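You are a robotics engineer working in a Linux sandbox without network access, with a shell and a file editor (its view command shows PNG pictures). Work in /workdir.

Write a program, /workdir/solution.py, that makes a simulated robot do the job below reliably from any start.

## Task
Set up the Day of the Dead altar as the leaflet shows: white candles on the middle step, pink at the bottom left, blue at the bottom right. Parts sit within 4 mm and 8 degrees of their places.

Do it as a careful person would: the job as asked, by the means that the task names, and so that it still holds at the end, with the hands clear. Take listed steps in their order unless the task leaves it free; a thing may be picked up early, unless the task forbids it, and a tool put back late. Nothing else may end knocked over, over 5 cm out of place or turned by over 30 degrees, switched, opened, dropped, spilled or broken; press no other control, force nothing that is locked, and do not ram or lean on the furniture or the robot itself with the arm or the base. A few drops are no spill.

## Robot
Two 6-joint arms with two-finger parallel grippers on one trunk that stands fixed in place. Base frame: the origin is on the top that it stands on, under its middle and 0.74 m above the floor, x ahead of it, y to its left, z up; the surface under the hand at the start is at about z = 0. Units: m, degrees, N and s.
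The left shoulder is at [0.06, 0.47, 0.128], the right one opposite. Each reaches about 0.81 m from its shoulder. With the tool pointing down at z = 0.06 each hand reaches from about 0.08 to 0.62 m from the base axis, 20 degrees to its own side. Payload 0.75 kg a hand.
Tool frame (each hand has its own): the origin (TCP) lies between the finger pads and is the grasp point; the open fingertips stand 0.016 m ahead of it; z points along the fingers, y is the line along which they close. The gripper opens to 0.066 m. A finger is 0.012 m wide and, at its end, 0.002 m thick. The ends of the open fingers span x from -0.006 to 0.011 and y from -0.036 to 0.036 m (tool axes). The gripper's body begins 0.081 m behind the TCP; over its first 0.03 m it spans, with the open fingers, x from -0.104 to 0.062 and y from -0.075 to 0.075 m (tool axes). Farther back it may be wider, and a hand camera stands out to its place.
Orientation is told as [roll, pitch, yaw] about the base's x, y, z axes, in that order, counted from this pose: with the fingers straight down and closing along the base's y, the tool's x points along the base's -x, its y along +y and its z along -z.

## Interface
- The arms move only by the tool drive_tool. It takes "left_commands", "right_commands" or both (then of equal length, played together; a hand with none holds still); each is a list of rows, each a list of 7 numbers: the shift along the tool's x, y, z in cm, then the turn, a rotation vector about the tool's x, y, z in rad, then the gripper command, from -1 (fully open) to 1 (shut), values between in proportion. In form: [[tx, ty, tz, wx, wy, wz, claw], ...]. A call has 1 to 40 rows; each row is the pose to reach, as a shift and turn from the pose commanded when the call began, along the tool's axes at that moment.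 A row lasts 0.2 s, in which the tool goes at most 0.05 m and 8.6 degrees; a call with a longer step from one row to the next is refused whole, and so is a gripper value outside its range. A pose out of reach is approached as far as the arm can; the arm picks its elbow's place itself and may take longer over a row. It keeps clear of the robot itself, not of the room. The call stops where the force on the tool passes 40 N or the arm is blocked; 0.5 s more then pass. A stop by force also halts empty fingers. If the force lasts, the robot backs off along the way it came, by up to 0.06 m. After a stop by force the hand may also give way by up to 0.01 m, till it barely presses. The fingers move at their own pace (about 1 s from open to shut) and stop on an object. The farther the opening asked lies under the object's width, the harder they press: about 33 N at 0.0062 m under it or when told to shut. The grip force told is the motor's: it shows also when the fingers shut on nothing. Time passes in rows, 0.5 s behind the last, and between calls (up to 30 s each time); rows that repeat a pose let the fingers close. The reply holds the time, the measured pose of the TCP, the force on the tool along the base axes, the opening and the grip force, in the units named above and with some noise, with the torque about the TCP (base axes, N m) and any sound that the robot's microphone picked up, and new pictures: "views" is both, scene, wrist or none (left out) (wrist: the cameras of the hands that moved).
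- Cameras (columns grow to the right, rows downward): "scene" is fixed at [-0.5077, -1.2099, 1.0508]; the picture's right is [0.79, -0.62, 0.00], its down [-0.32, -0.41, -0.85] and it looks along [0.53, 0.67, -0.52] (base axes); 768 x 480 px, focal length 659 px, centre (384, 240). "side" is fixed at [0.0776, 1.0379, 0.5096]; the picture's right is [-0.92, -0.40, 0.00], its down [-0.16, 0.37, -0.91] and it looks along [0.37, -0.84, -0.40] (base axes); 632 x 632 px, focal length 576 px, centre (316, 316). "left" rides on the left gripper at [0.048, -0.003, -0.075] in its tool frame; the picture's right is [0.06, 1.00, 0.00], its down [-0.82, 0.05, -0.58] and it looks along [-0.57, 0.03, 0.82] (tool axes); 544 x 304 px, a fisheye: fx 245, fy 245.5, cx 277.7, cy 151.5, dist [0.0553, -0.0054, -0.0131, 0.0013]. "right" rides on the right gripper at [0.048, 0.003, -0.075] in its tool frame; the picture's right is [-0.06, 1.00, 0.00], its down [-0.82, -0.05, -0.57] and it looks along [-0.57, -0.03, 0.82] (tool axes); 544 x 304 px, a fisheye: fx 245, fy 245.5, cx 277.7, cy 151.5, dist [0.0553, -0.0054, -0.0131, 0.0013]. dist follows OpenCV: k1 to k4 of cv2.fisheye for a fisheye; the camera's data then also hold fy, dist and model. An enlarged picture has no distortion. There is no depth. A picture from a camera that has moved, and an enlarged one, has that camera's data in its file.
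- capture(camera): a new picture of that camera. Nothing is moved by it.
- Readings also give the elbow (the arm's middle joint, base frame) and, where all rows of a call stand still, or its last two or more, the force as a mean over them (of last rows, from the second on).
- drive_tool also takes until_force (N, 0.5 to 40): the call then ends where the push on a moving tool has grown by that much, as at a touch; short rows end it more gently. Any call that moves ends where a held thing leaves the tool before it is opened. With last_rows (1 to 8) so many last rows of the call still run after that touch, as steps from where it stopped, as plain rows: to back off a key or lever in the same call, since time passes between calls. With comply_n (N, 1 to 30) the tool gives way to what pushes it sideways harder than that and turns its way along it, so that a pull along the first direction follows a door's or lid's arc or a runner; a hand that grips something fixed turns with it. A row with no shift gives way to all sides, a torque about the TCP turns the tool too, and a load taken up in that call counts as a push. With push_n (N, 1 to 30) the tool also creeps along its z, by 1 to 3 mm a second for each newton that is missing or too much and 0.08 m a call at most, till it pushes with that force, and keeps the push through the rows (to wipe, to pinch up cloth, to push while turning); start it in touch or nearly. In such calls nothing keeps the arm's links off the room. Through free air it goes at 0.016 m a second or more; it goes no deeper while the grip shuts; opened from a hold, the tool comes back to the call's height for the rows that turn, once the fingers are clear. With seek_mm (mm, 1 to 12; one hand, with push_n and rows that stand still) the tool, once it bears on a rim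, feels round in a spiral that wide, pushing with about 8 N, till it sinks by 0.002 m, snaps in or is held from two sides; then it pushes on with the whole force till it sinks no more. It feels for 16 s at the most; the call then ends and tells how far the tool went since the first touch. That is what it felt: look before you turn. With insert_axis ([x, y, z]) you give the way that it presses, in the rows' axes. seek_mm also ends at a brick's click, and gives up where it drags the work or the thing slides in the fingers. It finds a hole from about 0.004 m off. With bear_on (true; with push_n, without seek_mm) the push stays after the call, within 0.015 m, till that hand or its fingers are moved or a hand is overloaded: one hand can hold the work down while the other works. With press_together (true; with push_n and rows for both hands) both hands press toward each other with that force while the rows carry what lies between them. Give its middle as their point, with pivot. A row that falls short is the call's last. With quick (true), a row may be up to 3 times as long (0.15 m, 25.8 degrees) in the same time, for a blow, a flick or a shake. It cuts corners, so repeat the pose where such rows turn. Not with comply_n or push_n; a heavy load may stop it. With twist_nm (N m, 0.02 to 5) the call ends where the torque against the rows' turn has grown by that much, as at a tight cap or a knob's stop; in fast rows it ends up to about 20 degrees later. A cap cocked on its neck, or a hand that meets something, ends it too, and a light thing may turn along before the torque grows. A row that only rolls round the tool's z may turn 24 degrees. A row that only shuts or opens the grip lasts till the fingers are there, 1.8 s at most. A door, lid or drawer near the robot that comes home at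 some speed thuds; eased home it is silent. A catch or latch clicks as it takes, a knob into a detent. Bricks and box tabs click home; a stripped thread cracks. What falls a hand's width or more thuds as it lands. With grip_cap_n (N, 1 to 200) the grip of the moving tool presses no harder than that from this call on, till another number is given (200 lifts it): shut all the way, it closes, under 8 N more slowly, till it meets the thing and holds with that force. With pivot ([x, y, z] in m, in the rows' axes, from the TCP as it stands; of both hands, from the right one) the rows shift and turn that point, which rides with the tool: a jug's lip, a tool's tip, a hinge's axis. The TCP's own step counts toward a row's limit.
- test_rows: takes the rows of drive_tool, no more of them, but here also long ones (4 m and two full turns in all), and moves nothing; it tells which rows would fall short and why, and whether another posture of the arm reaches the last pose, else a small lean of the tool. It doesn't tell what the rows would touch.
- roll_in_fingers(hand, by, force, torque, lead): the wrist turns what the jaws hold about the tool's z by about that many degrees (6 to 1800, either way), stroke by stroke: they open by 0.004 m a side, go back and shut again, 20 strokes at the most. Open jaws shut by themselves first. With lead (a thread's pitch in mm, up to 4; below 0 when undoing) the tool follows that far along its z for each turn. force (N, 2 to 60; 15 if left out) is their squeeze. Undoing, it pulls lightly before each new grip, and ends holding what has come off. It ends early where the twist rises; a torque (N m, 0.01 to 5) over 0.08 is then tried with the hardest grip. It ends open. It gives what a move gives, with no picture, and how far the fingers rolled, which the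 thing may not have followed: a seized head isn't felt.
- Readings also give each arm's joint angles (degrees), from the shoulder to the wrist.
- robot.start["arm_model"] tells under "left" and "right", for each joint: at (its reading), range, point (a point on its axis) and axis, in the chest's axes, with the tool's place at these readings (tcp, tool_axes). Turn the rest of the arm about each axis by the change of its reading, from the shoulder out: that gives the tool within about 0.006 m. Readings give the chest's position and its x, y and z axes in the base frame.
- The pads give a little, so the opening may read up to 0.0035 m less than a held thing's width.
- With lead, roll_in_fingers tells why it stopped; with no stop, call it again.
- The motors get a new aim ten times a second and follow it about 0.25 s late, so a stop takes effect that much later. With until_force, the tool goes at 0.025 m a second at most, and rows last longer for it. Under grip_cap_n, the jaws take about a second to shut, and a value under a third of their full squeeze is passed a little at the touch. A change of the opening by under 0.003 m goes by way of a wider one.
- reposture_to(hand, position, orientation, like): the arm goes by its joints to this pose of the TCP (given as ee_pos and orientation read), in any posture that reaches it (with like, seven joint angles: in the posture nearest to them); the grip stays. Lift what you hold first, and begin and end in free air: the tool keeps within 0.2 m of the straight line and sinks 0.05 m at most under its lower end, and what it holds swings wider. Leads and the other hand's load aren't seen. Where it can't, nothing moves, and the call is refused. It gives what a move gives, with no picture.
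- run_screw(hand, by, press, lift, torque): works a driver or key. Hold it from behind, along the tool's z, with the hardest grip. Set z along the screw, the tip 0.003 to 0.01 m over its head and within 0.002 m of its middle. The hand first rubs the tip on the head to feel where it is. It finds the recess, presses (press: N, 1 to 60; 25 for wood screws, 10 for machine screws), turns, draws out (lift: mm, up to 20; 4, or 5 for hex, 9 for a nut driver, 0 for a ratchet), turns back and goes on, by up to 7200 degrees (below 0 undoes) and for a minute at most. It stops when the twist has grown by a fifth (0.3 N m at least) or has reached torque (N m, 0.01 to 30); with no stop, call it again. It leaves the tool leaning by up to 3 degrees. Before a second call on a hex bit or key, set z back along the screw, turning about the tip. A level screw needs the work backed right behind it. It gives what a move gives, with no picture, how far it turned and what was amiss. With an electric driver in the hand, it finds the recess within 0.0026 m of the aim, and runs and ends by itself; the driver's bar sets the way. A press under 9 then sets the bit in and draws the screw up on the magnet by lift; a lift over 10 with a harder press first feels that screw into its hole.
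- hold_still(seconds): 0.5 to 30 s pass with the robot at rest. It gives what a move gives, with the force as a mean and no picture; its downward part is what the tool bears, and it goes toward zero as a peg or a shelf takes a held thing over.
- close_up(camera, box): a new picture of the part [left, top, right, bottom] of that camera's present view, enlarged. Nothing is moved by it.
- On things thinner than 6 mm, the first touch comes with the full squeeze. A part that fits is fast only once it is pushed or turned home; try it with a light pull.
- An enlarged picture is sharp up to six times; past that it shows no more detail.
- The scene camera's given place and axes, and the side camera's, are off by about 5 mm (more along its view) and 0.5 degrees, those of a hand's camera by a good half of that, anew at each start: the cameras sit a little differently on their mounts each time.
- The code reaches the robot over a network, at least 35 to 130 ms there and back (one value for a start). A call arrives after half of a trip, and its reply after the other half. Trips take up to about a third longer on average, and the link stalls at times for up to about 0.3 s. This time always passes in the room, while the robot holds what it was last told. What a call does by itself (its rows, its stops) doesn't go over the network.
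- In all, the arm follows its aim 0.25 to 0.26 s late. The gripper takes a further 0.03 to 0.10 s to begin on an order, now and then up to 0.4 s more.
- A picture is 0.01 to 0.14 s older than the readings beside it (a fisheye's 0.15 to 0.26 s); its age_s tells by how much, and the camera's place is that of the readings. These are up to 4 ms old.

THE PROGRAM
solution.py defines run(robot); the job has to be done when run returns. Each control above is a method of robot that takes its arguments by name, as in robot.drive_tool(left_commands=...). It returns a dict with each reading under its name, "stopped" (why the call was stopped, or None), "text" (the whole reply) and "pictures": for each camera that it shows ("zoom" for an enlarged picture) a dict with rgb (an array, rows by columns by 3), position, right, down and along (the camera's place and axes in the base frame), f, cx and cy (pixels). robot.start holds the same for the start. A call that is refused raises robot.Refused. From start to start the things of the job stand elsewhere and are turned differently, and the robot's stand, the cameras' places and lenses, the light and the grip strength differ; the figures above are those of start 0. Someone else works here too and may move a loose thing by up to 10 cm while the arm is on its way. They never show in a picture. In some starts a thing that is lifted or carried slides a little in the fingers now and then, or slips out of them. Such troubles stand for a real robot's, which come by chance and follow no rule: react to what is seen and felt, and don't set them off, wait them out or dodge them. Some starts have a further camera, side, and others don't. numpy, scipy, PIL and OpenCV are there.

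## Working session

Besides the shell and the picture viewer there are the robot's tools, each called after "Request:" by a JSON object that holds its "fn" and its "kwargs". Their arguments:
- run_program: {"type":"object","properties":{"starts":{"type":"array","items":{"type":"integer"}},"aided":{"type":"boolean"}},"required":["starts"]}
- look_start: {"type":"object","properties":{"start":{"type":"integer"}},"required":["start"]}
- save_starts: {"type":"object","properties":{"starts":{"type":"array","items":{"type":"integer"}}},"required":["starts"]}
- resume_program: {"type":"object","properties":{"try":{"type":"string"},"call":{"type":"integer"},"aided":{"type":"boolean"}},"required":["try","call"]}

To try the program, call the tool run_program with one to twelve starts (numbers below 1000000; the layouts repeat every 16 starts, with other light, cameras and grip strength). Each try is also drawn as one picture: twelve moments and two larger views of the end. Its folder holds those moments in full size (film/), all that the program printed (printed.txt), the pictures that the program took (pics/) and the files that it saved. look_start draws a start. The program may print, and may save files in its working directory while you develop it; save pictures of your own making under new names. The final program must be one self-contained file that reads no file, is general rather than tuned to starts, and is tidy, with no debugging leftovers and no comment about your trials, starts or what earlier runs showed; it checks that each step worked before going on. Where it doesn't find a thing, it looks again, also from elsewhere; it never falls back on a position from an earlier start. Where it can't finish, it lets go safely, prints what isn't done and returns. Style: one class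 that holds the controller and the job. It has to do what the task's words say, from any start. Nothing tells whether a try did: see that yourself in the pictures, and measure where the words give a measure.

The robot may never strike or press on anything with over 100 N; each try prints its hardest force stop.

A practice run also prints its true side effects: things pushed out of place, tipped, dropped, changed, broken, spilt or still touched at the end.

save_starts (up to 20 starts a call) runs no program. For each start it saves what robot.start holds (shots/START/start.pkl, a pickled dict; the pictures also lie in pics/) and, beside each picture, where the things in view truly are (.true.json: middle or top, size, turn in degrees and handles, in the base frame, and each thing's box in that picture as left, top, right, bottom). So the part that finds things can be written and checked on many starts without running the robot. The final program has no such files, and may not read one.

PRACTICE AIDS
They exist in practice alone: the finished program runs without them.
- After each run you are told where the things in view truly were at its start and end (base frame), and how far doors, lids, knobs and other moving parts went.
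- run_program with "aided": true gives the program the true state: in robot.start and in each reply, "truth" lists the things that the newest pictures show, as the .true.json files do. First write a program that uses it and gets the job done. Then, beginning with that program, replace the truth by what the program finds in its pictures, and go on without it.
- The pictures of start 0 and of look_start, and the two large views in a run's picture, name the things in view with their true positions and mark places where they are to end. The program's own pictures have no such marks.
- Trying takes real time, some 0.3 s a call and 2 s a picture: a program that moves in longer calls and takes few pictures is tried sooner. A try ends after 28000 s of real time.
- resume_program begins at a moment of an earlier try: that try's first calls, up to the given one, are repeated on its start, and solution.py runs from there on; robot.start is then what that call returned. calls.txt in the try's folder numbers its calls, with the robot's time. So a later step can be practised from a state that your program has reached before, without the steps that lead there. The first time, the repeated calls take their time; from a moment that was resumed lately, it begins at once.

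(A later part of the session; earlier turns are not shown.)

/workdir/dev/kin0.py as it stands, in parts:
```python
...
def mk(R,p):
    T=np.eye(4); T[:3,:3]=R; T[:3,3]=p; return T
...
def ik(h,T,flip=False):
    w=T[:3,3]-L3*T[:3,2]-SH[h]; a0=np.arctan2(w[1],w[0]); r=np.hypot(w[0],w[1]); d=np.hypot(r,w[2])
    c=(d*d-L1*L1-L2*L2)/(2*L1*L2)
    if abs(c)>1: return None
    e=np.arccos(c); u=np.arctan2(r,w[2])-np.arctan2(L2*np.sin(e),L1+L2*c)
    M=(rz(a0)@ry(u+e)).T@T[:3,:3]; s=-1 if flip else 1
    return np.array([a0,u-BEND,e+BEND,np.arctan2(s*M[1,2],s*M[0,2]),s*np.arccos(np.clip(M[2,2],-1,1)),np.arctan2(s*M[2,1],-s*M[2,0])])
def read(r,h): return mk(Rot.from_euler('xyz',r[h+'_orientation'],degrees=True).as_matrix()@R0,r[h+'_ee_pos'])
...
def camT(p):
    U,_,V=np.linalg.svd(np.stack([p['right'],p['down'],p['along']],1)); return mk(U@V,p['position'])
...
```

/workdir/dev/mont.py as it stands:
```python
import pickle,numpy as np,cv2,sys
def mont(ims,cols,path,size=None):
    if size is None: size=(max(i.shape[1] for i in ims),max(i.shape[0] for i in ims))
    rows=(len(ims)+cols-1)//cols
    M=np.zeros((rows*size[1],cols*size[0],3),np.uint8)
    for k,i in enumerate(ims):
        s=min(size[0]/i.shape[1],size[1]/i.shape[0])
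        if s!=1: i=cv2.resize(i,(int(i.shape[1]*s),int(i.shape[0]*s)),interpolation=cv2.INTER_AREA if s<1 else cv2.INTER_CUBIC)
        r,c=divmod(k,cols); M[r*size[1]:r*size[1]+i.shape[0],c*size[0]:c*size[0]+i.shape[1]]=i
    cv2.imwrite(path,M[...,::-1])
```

```bash
cd /workdir/dev; cat > a1.py <<'E'
from kin0 import *
np.set_printoptions(precision=2,suppress=True,linewidth=200)
L=pickle.load(open('../runs/004_start1/log.pkl','rb'))
print({k:v for k,v in L[1][2].items() if k not in('text','pictures','truth')})
import collections
dt=collections.defaultdict(list)
for a,b in zip(L,L[1:]): dt[(b[0],b[3]['tag'])].append(b[4]-a[4])
print({k:round(np.mean(v),2) for k,v in dt.items()})
for n,kw,r,m,t in L[1:]:
    if m['tag']=='still':
        if n=='hold_still': print(r['left_ee_pos'],r['left_orientation'],r['left_joint angles'],r['left_wrist_force'],r['left_elbow'])
        else: print(r.keys(),{k:v for k,v in r['pictures']['left'].items() if k in('position','along')}.__repr__(), r['pictures']['left']['position']*1000,r['pictures']['left']['along']*1000)
k=0
for i,(n,kw,r,m,t) in enumerate(L):
    if n=='drive_tool' and m['tag'] in('view','step','mid'):
        h='left' if 'left_commands' in kw else 'right'
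        k+=1
        if h=='right' or 12<k<31: continue
        T=read(r,h); C=m['cmd'][h]
        print(m['tag'],np.degrees(ik(h,C)).round(0) if m['tag']=='view' else C[:3,3]*1000,(T-C)[:3,3]*1000,np.degrees(ik(h,T)-ik(h,C)), (read(L[i+1][2],h)-T)[:3,3]*1000 if m['tag']=='view' else '',r[h+'_wrist_force'])
E
python3 a1.py
```

```text
{'stopped': None, 'time': 1.1, 'left_ee_pos': [0.2656, 0.4702, 0.3675], 'left_orientation': [0.0, -3.8, 0.0], 'left_wrist_force': [0.5, 0.1, -1.7], 'left_wrist_torque': [-0.07, -0.13, 0.02], 'left_width': 0.066, 'left_grasp_force': 0.2, 'left_joint angles': [0.0, -24.9, 0.0, 86.7, 0.0, 114.4, -0.1], 'left_elbow': [-0.0119, 0.47, 0.4251], 'right_ee_pos': [0.3125, -0.3711, 0.3277], 'right_orientation': [0.1, 0.7, 0.0], 'right_wrist_force': [-0.4, 0.2, 0.4], 'right_wrist_torque': [-0.07, 0.09, -0.07], 'right_width': 0.066, 'right_grasp_force': 0.1, 'right_joint angles': [21.2, -13.4, 0.0, 85.2, 0.4, 108.9, 21.2], 'right_elbow': [0.0491, -0.4742, 0.4339], "left joints allow a turn about the tool's z of": [170.0, -170.0], 'chest position': [0.0, 0.0002, 0.1278], 'chest axes': [[1.0, 0.0, 0.0], [0.0, 1.0, 0.0], [0.0, 0.0, 1.0]]}
{('drive_tool', 'park'): np.float64(1.11), ('close_up', 'altar'): np.float64(0.72), ('hold_still', 'still'): np.float64(0.46), ('capture', 'still'): np.float64(0.74), ('drive_tool', 'view'): np.float64(1.59), ('hold_still', 'settle'): np.float64(0.54), ('capture', 'view'): np.float64(0.83), ('close_up', 'wz'): np.float64(0.73), ('close_up', 'hand'): np.float64(0.59), ('drive_tool', 'mid'): np.float64(1.3), ('drive_tool', 'step'): np.float64(0.39), ('drive_tool', 'claw'): np.float64(0.56), ('capture', 'claw'): np.float64(0.77)}
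[0.2654, 0.47, 0.3681] [0.1, -3.9, -0.1] [0.2, -24.9, 0.0, 86.7, -0.2, 114.4, -0.1] [0.7, 0.6, -2.6] [-0.0119, 0.47, 0.4251]
[0.2654, 0.47, 0.3683] [0.1, -4.0, -0.1] [0.2, -24.9, 0.0, 86.6, -0.2, 114.4, -0.1] [1.7, 0.9, -1.6] [-0.0119, 0.47, 0.4251]
[0.2653, 0.47, 0.3685] [0.2, -4.0, -0.1] [0.2, -24.9, 0.0, 86.6, -0.2, 114.4, -0.1] [0.3, 0.1, -1.2] [-0.0131, 0.47, 0.4251]
[0.2653, 0.47, 0.3686] [0.2, -4.0, -0.1] [0.2, -25.0, 0.0, 86.6, -0.2, 114.4, -0.1] [1.1, -0.4, -1.6] [-0.0131, 0.47, 0.4251]
[0.2653, 0.4698, 0.3686] [0.2, -4.1, -0.1] [0.2, -25.0, 0.0, 86.5, -0.2, 114.4, -0.1] [0.1, 1.1, -1.3] [-0.0131, 0.47, 0.4251]
dict_keys(['stopped', 'text', 'taken', 'truth', 'pictures']) {'position': array([0.21, 0.47, 0.44]), 'along': array([ 0.63,  0.04, -0.77])} [212.4 466.8 440.7] [ 631.7   35.1 -774.4]
dict_keys(['stopped', 'text', 'taken', 'truth', 'pictures']) {'position': array([0.21, 0.47, 0.44]), 'along': array([ 0.63,  0.04, -0.77])} [212.3 466.8 440.7] [ 631.8   35.1 -774.4]
view [-69.   3.  89.   4.  69. -48.] [ 0.35  1.74 -4.38] [ 0.18  0.14  0.52 -0.12 -0.04  0.25] [ 0.1 -0.3 -0.4] [-0.6, 0.3, 1.8]
view [-74.   4.  70.  22.  91.  33.] [-0.41 -0.71 -8.16] [ 0.04  0.45  0.79 -0.26 -0.09 -0.35] [-0.1 -0.1  0.1] [-0.7, 5.6, -4.0]
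view [-67. -13.  98.  18.  84. -41.] [ 0.98 -2.56 -8.68] [-0.14  1.28  0.27  0.23 -0.06  0.24] [-0.3  0.  -0.2] [2.6, -5.0, 2.8]
view [-54. -19. 104.   2.  85.  -1.] [ 2.41 -1.43 -6.61] [-0.14  0.9   0.4   0.54 -0.49 -0.25] [-0.4  0.2 -0.3] [2.7, -3.7, 2.2]
view [-77.  29.  56.   2.  90. -59.] [ -1.41   4.47 -11.63] [-0.04 -0.29  2.65  0.   -1.13  0.28] [ 0.1 -0.2  0.1] [-1.2, 8.5, -2.8]
view [-57. -19. 116.  -9.  61.  35.] [-0.97 -0.02 -7.6 ] [-0.55  0.94  0.23  0.81  0.21 -1.03] [-0.2  0.4 -0.5] [2.8, -3.7, 1.0]
view [-56.  29.  51.   0.  99.  65.] [-2.01  0.08 -8.77] [-0.09  0.3   1.19 -0.25 -0.44 -0.18] [1.1 0.3 0.3] [-4.4, 7.0, -2.9]
view [-51.  15.  70.   1.  82.  89.] [ -0.62  -2.35 -16.75] [-0.25  1.78  0.27  0.06  0.22 -0.52] [0.1 0.3 0.4] [5.8, -7.1, 2.1]
view [ -72.    1.   76.    2.   92. -139.] [  0.94  -5.04 -11.53] [-0.19  1.54  0.19  0.19 -0.31 -0.01] [-0.1  0.5 -0.3] [2.6, -6.8, 2.8]
view [-64.  21.  46.   4.  98. 128.] [-2.77  0.12 -7.81] [-0.34 -0.09  1.57  0.12 -0.35 -0.46] [ 1.1 -1.6  0.5] [-2.8, 4.4, -2.1]
view [-52.  -9.  97. -11.  79.  64.] [ 0.98 -2.08 -8.94] [-0.39  1.19  0.22  0.57 -0.18  0.08] [-0.4  0.3 -0.4] [3.6, -3.9, 3.1]
view [-68.  17.  72.  -4.  79. -56.] [-1.25  3.1  -9.48] [ 0.05  0.16  1.41 -0.13 -0.33  0.43] [ 0.3 -0.4  0.2] [-2.1, 6.2, -2.8]
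mid [280.  50. 200.] [-2.4  1.  -7.4] [-0.08  0.32  0.92 -0.29 -0.16  0.21]  [-3.5, 6.6, -3.1]
step [281.  50. 200.] [-1.7  0.2 -7.5] [-0.13  0.57  0.53 -0.09 -0.01  0.07]  [-3.3, 7.5, -3.2]
step [282.  50. 200.] [-2.1  0.3 -7.5] [-0.17  0.51  0.63 -0.09 -0.05 -0.07]  [-3.1, 5.7, -3.1]
step [283.  50. 200.] [-2.7  0.5 -7.4] [-0.22  0.4   0.79 -0.1  -0.09 -0.22]  [-3.6, 5.4, -1.9]
step [284.  50. 200.] [-3.1  0.7 -7.3] [-0.25  0.31  0.91 -0.09 -0.12 -0.25]  [-2.4, 4.0, -0.8]
step [285.  50. 200.] [-3.   0.8 -8.3] [-0.23  0.37  1.01 -0.1  -0.18 -0.23]  [-4.5, 7.8, -2.4]
step [286.  50. 200.] [-2.3  1.1 -8.4] [-0.14  0.3   1.14 -0.09 -0.34 -0.15]  [-3.1, 7.0, -2.9]
step [287.  50. 200.] [-2.9  1.2 -8.4] [-0.2   0.21  1.29 -0.09 -0.4  -0.2 ]  [-4.1, 5.6, -3.4]
step [288.  50. 200.] [-3.3  0.9 -8.4] [-0.26  0.22  1.26 -0.09 -0.39 -0.26]  [-3.7, 6.5, -3.9]
step [287.  50. 200.] [-2.   1.  -8.4] [-0.12  0.35  1.05 -0.09 -0.31 -0.12]  [-3.9, 6.7, -2.9]
step [286.  50. 200.] [-0.9  0.9 -8.4] [-0.01  0.5   0.82 -0.09 -0.22 -0.01]  [-1.1, 2.0, -0.6]
step [285.  50. 200.] [-0.2  0.8 -8.4] [ 0.06  0.6   0.66 -0.09 -0.16  0.06]  [1.2, -1.2, 1.4]
step [284.  50. 200.] [ 0.7  0.8 -8.5] [ 0.16  0.7   0.51 -0.09 -0.12  0.15]  [0.6, -2.9, 0.8]
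step [283.  50. 200.] [ 1.4  0.7 -8.7] [ 0.22  0.8   0.4  -0.09 -0.1   0.22]  [1.9, -2.6, 2.0]
step [282.  50. 200.] [  0.7   0.8 -10.3] [ 0.13  0.94  0.49 -0.02 -0.02  0.13]  [2.4, -4.3, 2.2]
step [281.  50. 200.] [  1.4   0.8 -10.5] [ 0.2   1.1   0.27 -0.02  0.13  0.21]  [3.7, -4.4, 2.1]
step [280.  50. 200.] [  1.4   0.1 -10.8] [ 0.17  1.24  0.1  -0.03  0.16  0.17]  [2.4, -4.8, 3.2]
step [279.  50. 200.] [  0.8   0.2 -13.1] [ 0.12  1.3   0.46 -0.05 -0.05  0.12]  [2.7, -5.6, 2.4]
step [278.  50. 200.] [  1.6   0.1 -13.1] [ 0.2   1.41  0.29 -0.05  0.01  0.2 ]  [2.4, -3.1, 1.3]
step [277.  50. 200.] [  1.2  -0.5 -13.1] [ 0.12  1.49  0.16 -0.05  0.06  0.23]  [1.4, -2.5, 0.9]
step [276.  50. 200.] [  1.9  -0.4 -13.3] [ 0.21  1.62 -0.02 -0.07  0.2   0.21]  [2.7, -6.4, 1.7]
step [277.  50. 200.] [  0.8  -0.1 -13.8] [ 0.11  1.44  0.38 -0.06 -0.01  0.21]  [3.5, -5.8, 2.0]
step [278.  50. 200.] [ -0.2  -0.1 -13.7] [-0.    1.33  0.53 -0.06 -0.05  0.1 ]  [0.8, -0.9, 0.4]
step [279.  50. 200.] [ -1.2  -0.1 -13.7] [-0.11  1.22  0.7  -0.06 -0.12 -0.01]  [0.7, -2.6, -0.6]
step [280.  50. 200.] [ -1.7   0.1 -13.6] [-0.15  1.12  0.84 -0.06 -0.16 -0.15]  [1.0, -1.8, 0.5]
step [280.  51. 200.] [ -1.5  -0.8 -13.7] [-0.18  1.33  0.52 -0.06 -0.05 -0.18]  [0.0, 0.2, -1.3]
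step [280.  52. 200.] [ -0.6  -1.3 -13.6] [-0.11  1.54  0.18 -0.06  0.09 -0.11]  [1.6, -3.4, 0.7]
step [280.  53. 200.] [ -0.6  -1.4 -15.1] [-0.11  1.71  0.2  -0.07  0.09 -0.11]  [4.2, -7.5, 2.8]
step [280.  54. 200.] [ -0.6  -1.7 -16.1] [-0.16  1.94  0.03  0.01  0.24 -0.16]  [4.8, -8.8, 2.1]
step [280.  55. 200.] [ -0.5  -2.  -17.4] [-0.17  2.08  0.06  0.    0.17 -0.16]  [4.5, -9.0, 2.3]
step [280.  56. 200.] [ -0.4  -1.4 -16.8] [-0.13  1.97  0.12  0.01  0.21 -0.12]  [5.1, -9.8, 1.3]
step [280.  57. 200.] [ -0.6  -1.9 -17. ] [-0.18  2.05  0.04  0.01  0.21 -0.17]  [4.2, -9.0, 2.8]
step [280.  58. 200.] [ -0.8  -2.2 -16.9] [-0.22  2.09 -0.03  0.01  0.25 -0.21]  [4.5, -9.3, 2.2]
step [280.  57. 200.] [ -0.8  -1.2 -16.8] [-0.16  1.89  0.27  0.01  0.15 -0.15]  [3.4, -6.7, 0.2]
step [280.  56. 200.] [ -0.8  -0.1 -16.6] [-0.1   1.58  0.71  0.01 -0.08 -0.09]  [3.9, -6.8, 0.8]
step [280.  55. 200.] [ -0.8   0.9 -16.5] [-0.04  1.38  1.01  0.01 -0.18 -0.03]  [1.3, 0.0, -1.8]
step [280.  54. 200.] [ -0.6   1.9 -15.9] [ 0.03  1.11  1.31  0.02 -0.31  0.04]  [-0.7, 1.6, -2.5]
step [280.  53. 200.] [  0.    1.1 -13. ] [ 0.08  0.95  1.01 -0.03 -0.35  0.08]  [-2.6, 4.1, -2.8]
step [280.  52. 200.] [  0.    1.9 -12.6] [ 0.12  0.7   1.32 -0.03 -0.51  0.12]  [-1.9, 3.9, -2.4]
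step [280.  51. 200.] [ -0.4   2.  -10.6] [ 0.08  0.48  1.27 -0.01 -0.45  0.08]  [-2.6, 5.8, -3.4]
step [280.  50. 200.] [-1.1  2.  -9.6] [-0.    0.33  1.32 -0.01 -0.45  0.  ]  [-3.3, 6.8, -2.8]
step [280.  49. 200.] [-0.6  2.  -7.1] [ 0.05  0.33  0.85  0.   -0.07  0.05]  [-3.8, 7.1, -3.3]
step [280.  48. 200.] [-0.3  2.3 -8. ] [ 0.1   0.28  1.09  0.   -0.27  0.1 ]  [-3.7, 6.6, -3.0]
step [280.  47. 200.] [ 0.2  2.2 -7.9] [ 0.14  0.36  0.95  0.   -0.2   0.15]  [-4.3, 7.2, -3.7]
step [280.  46. 200.] [ 0.   1.9 -8. ] [ 0.11  0.4   0.91  0.   -0.2   0.11]  [-3.6, 7.6, -3.4]
step [280.  47. 200.] [ 0.   0.8 -8. ] [ 0.04  0.63  0.53  0.   -0.05  0.05]  [-0.7, 2.9, -0.8]
step [280.  48. 200.] [ 0.  -0.2 -8.1] [-0.01  0.85  0.2   0.    0.05 -0.01]  [1.0, -2.5, 1.7]
step [280.  49. 200.] [ -0.3   0.3 -10.2] [-0.    1.02  0.35 -0.03  0.14  0.  ]  [2.5, -4.5, 3.5]
step [280.  50. 200.] [ -0.8  -0.1 -13.1] [-0.11  1.27  0.5   0.04  0.04 -0.1 ]  [3.3, -5.8, 2.9]
step [280.  50. 201.] [ -0.3   0.2 -14. ] [-0.04  1.25  0.71  0.04 -0.15 -0.03]  [2.3, -3.3, 0.4]
step [280.  50. 202.] [ -0.5   0.6 -14.5] [-0.03  1.21  0.87  0.03 -0.17 -0.02]  [-1.2, 2.9, -3.1]
step [280.  50. 203.] [ -0.5   0.8 -15.2] [-0.02  1.15  1.09  0.03 -0.34 -0.01]  [-0.6, 2.9, -2.6]
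step [280.  50. 204.] [ -0.6   0.9 -15.4] [-0.03  1.11  1.2   0.03 -0.4  -0.02]  [-1.4, 2.9, -3.8]
step [280.  50. 205.] [ -0.5   0.8 -15.9] [-0.02  1.21  1.14  0.02 -0.34 -0.01]  [-0.4, 2.7, -3.1]
step [280.  50. 206.] [ -0.5   0.3 -14.1] [-0.06  1.08  1.    0.05 -0.37 -0.05]  [-2.7, 3.4, -3.7]
step [280.  50. 207.] [ -0.3   0.5 -13.5] [-0.02  1.06  0.92  0.05 -0.26 -0.01]  [-1.9, 4.5, -2.8]
step [280.  50. 208.] [ -0.3   0.5 -14. ] [-0.02  1.04  1.04  0.05 -0.37 -0.01]  [-1.8, 3.7, -3.4]
step [280.  50. 207.] [ -0.4   0.6 -12.9] [-0.03  1.03  0.84  0.05 -0.16 -0.02]  [-1.8, 2.5, -2.4]
step [280.  50. 206.] [ -0.3   0.5 -11.8] [-0.02  1.09  0.54  0.05  0.08 -0.01]  [-0.1, 0.7, -0.7]
step [280.  50. 205.] [ -0.3   0.4 -10.8] [-0.03  1.05  0.41  0.06  0.15 -0.02]  [1.1, -2.9, 0.9]
step [280.  50. 204.] [  0.   -0.8 -10. ] [-0.04  1.1   0.18 -0.02  0.03 -0.03]  [3.1, -3.9, 2.6]
step [280.  50. 203.] [ -0.1  -0.1 -11.3] [-0.04  1.1   0.42  0.07 -0.01 -0.03]  [2.1, -4.0, 1.2]
step [280.  50. 202.] [  0.1  -0.1 -11.1] [-0.02  1.13  0.34  0.07  0.04 -0.01]  [2.2, -5.9, 2.3]
step [280.  50. 201.] [ -0.1   0.1 -11.3] [-0.03  1.15  0.34  0.06  0.12 -0.02]  [3.3, -4.9, 3.3]
step [280.  50. 200.] [ -0.4   0.1 -11.9] [-0.06  1.12  0.51  0.06 -0.02 -0.05]  [2.8, -5.9, 2.6]
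step [280.  50. 199.] [ -0.4   0.1 -10.9] [-0.06  1.14  0.29  0.06  0.18 -0.05]  [1.2, -2.4, 0.8]
step [280.  50. 198.] [ -0.1  -0.4 -10. ] [-0.02  1.2   0.02 -0.03  0.29 -0.02]  [2.1, -4.6, 2.3]
step [280.  50. 197.] [  0.1  -0.3 -10.7] [-0.03  1.21  0.14  0.07  0.17 -0.02]  [3.0, -5.4, 3.0]
step [280.  50. 196.] [ -0.2  -0.4 -10.5] [-0.07  1.2   0.11  0.07  0.2  -0.06]  [3.3, -5.7, 2.4]
step [280.  50. 197.] [ -0.2  -0.3 -11.6] [-0.07  1.17  0.37  0.07 -0.03 -0.06]  [1.8, -2.1, 0.0]
step [280.  50. 198.] [ -0.2  -0.3 -12.5] [-0.07  1.15  0.57  0.07 -0.21 -0.06]  [0.7, -0.3, -0.8]
step [280.  50. 199.] [ -0.2  -0.3 -13.4] [-0.07  1.14  0.76  0.07 -0.39 -0.06]  [0.6, 0.7, -1.9]
step [280.  50. 200.] [ -0.3   0.4 -13. ] [-0.03  1.06  0.82  0.06 -0.26 -0.02]  [-1.5, 5.1, -3.7]
```

```bash
cd /workdir/dev; cat > a2.py <<'E'
from kin0 import *
from mont import mont
L=pickle.load(open('../runs/004_start1/log.pkl','rb'))
P=lambda t:[list(r['pictures'].values())[0] for n,kw,r,m,_ in L[1:] if m['tag']==t and r.get('pictures')]
mont([p['rgb'] for p in P('altar')],2,'/tmp/a.png',(1000,1000))
print([(p['rgb'].shape,p['f'],p['cx'],p['cy'],p['along']) for p in P('wz')[:1]+P('view')[:1]])
mont([p['rgb'] for p in P('view')[:6]+P('wz')[:2]+P('claw')[:4]],3,'/tmp/b.png',(544,304))
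mont([p['rgb'] for p in P('hand')],4,'/tmp/c.png',(500,400))
E
python3 a2.py
```

```text
[((544, 544, 3), 390.4, 286.1, 424.1, array([ 0.676 , -0.3795, -0.6316])), ((304, 544, 3), 245.0, 277.7, 151.5, array([ 0.676 , -0.3795, -0.6316]))]
```

View /tmp/a.png

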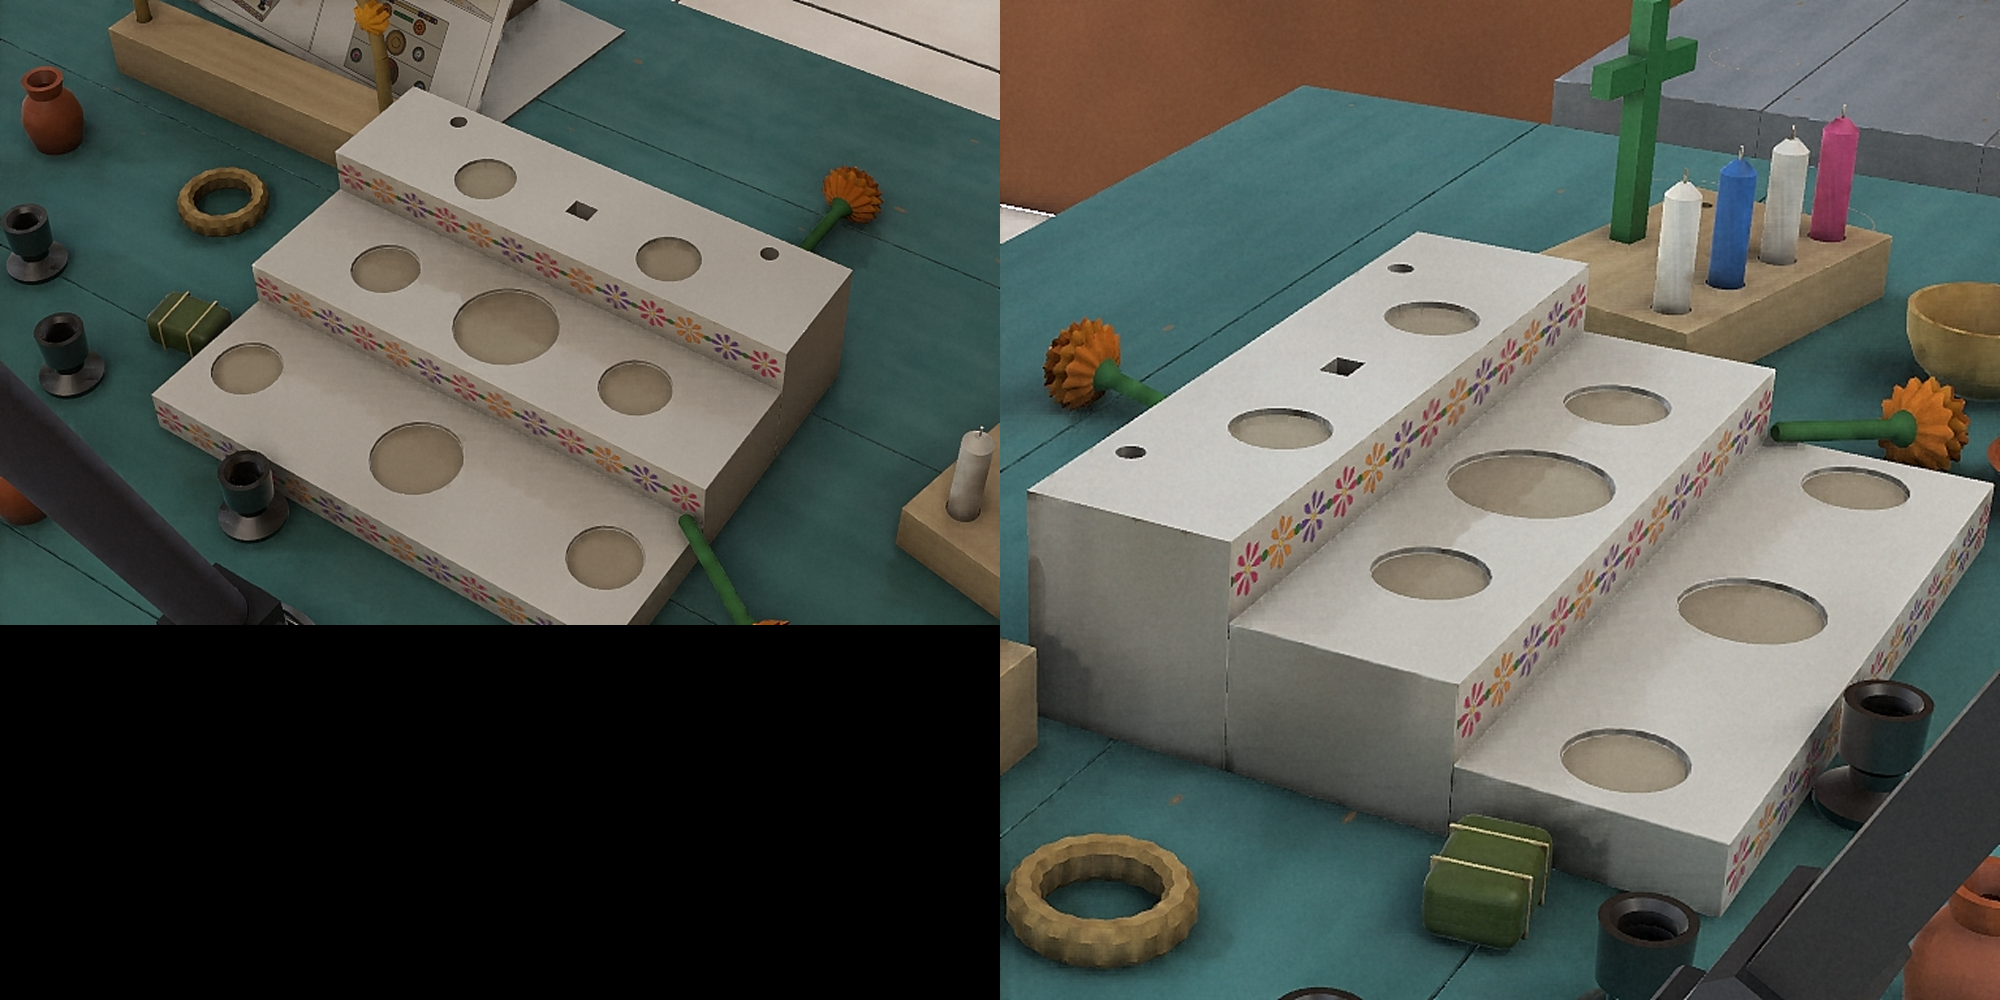

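View /tmp/b.png

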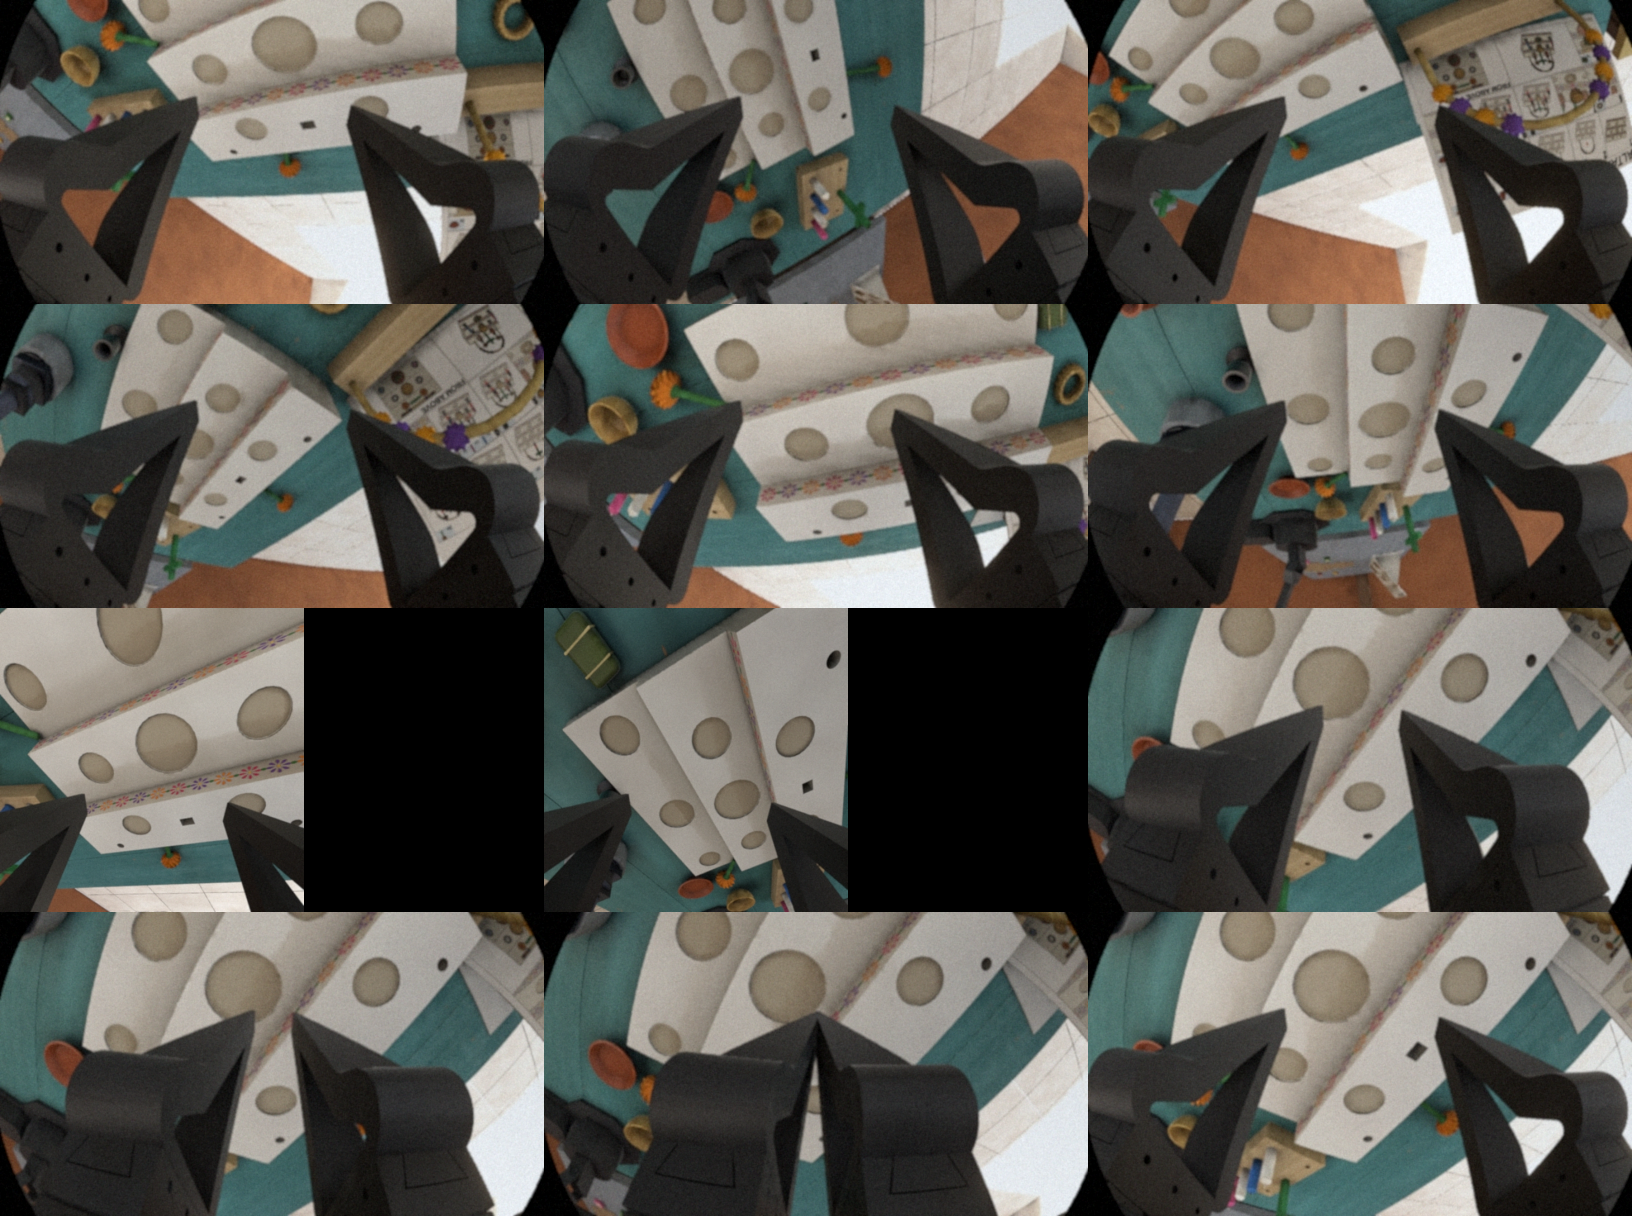

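View /tmp/c.png

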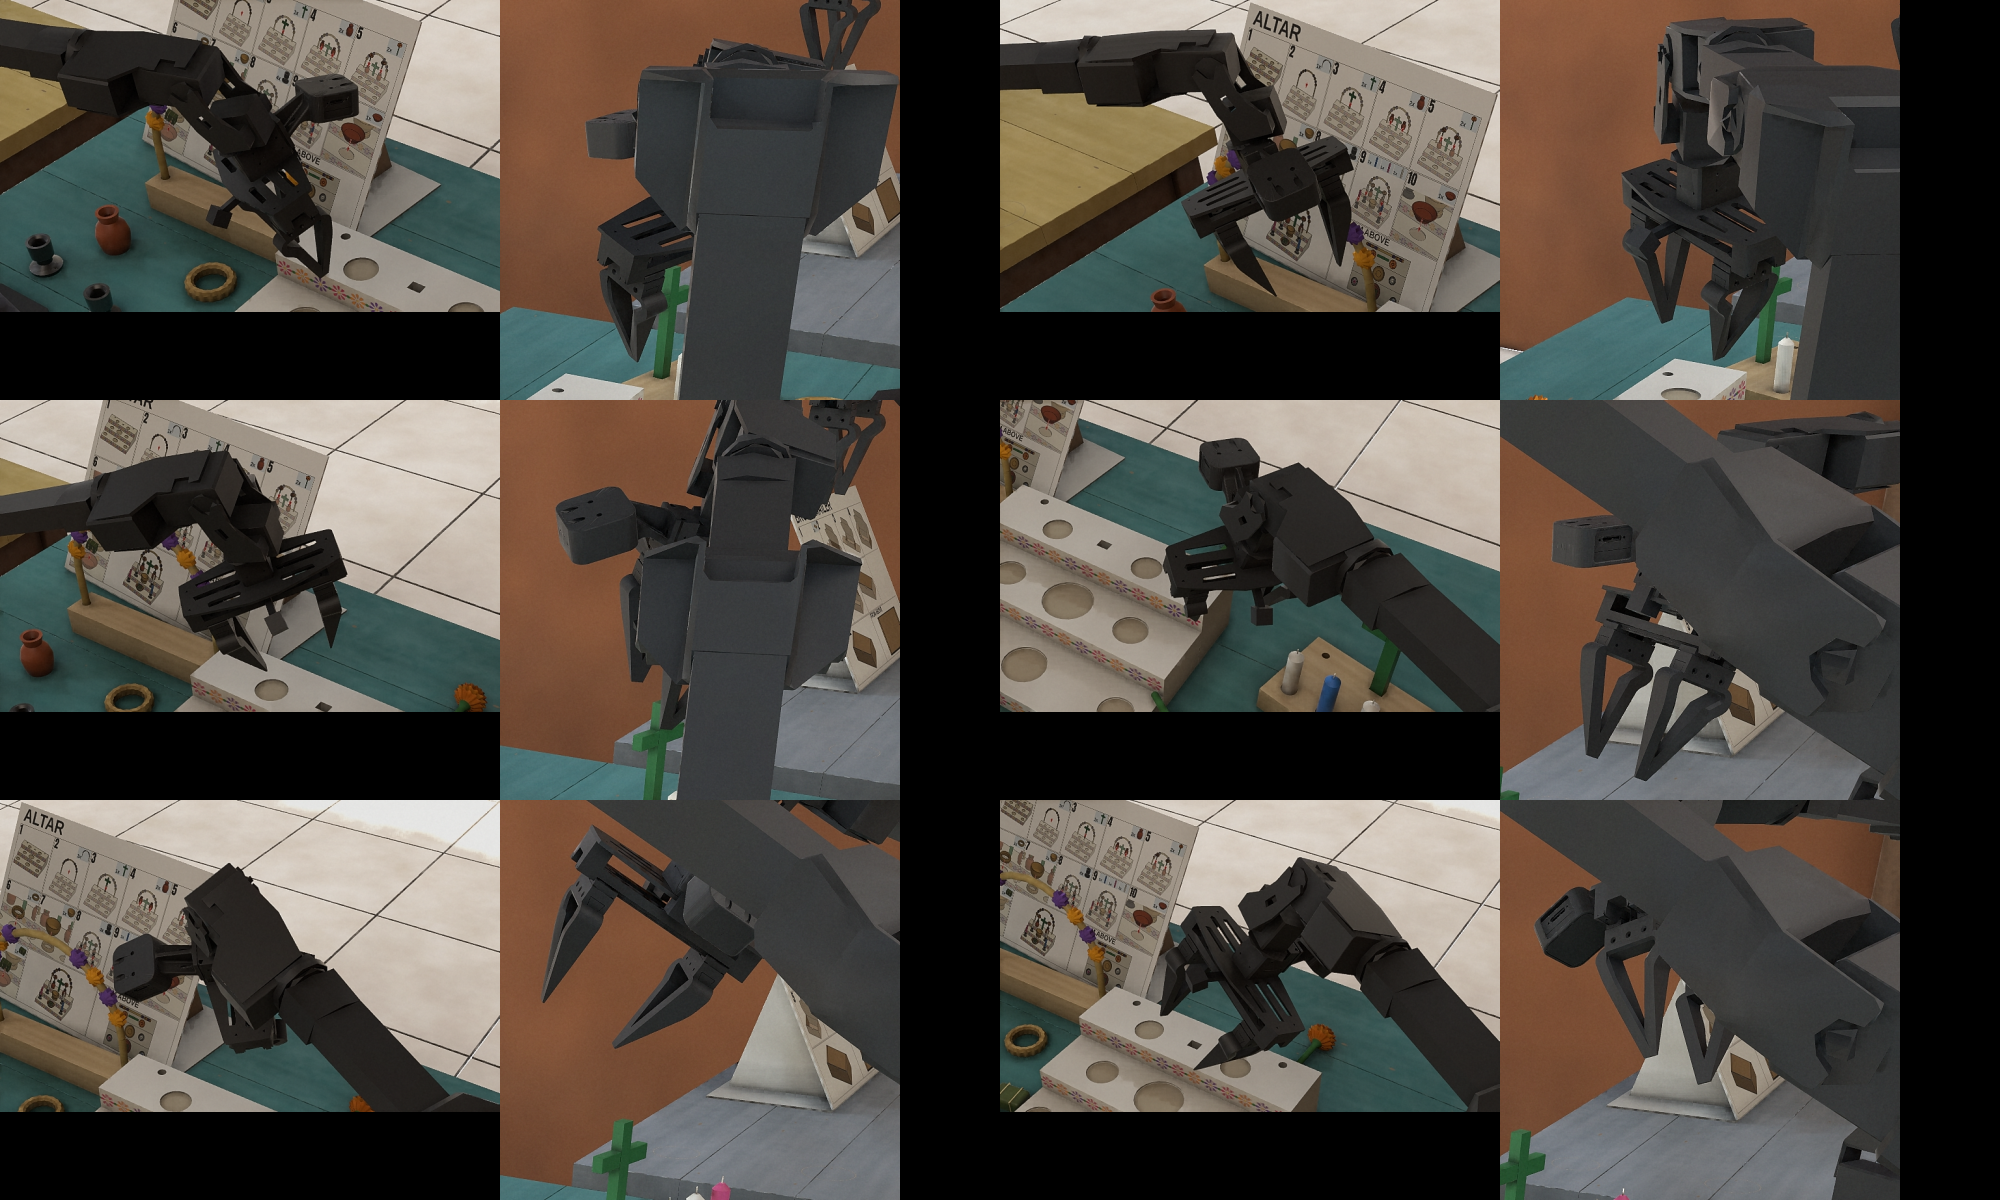

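```bash
cd /workdir/dev; cat > a3.py <<'E'
from kin0 import *
from scipy.optimize import least_squares
np.set_printoptions(precision=1,suppress=True,linewidth=200)
L=pickle.load(open('../runs/004_start1/log.pkl','rb'))
P=lambda t:[list(r['pictures'].values())[0] for n,kw,r,m,_ in L[1:] if m['tag']==t and r.get('pictures')]
a,b=P('altar')
N='BL BR TL TR ML MR FL aL aR cross vL vR mL mC mR bL bC bR'.split()
A=np.array([(415,87),(852,270),(337,153),(786,353),(254,266),(706,491),(153,396),(458.5,122),(769.5,253.5),(582,210.5),(485.5,179),(668.5,259),(385.5,268.5),(506,326.5),(635,388),(247,368),(416.5,458),(605,557.5)])*.768
B=np.array([(28,491),(418,232),(231,541),(588,264),(458,684),(775,370),(730,843),(130.5,452),(400.5,268),(342,366.5),(280.5,428.5),(432,318.5),(431,573.5),(531,484),(617,405.5),(626,760.5),(752,611),(855.5,488)])*.632
def pts(s):
    x0,y0,w,d1,d2,d3,h1,h2,h3,ax,ay,cx,vx,vy,mx,my,mc,bx,by,bc=s
    return np.array([(d3,w,h3),(d3,-w,h3),(d2,w,h3),(d2,-w,h3),(d1,w,h2),(d1,-w,h2),(0,w,h1),(ax,ay,h3),(ax,-ay,h3),(cx,0,h3),(vx,vy,h3),(vx,-vy,h3),(mx,my,h2),(mc,0,h2),(mx,-my,h2),(bx,by,h1),(bc,0,h1),(bx,-by,h1)])+[x0,y0,0]
def pr(p,d,X):
    T=camT(p)@mk(Rot.from_rotvec(d[3:]).as_matrix(),d[:3]); c=(X-T[:3,3])@T[:3,:3]; return c[:,:2]/c[:,2:]*p['f']+[p['cx'],p['cy']]
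sg=np.tile([.005]*3+[.009]*3,2)
f=lambda x:np.r_[(pr(a,x[20:26],pts(x[:20]))-A).ravel()/.4,(pr(b,x[26:],pts(x[:20]))-B).ravel()/.4,x[20:]/sg]
r=least_squares(f,np.r_[.14,.03,.17,.1,.2,.28,.03,.06,.09,.26,.12,.24,.23,.07,.15,.09,.15,.05,.13,.05,np.zeros(12)],x_scale=.01)
print(dict(zip('x0,y0,w,d1,d2,d3,h1,h2,h3,ax,ay,cx,vx,vy,mx,my,mc,bx,by,bc'.split(','),(r.x[:20]*1000).round(1).tolist())),r.x[20:]*1000,np.std(r.fun))
E
python3 a3.py
```

```text
{'x0': 127.8, 'y0': 22.4, 'w': 169.7, 'd1': 100.4, 'd2': 190.5, 'd3': 274.9, 'h1': 30.8, 'h2': 62.5, 'h3': 94.9, 'ax': 260.2, 'ay': 120.3, 'cx': 230.3, 'vx': 222.0, 'vy': 70.1, 'mx': 144.7, 'my': 95.2, 'mc': 144.5, 'bx': 49.5, 'by': 135.4, 'bc': 49.5} [  5.   -0.6   5.4   2.3 -11.9  -0.1   4.4  -0.6  -5.9   2.    2.9   2.1] 0.790774442388958
```

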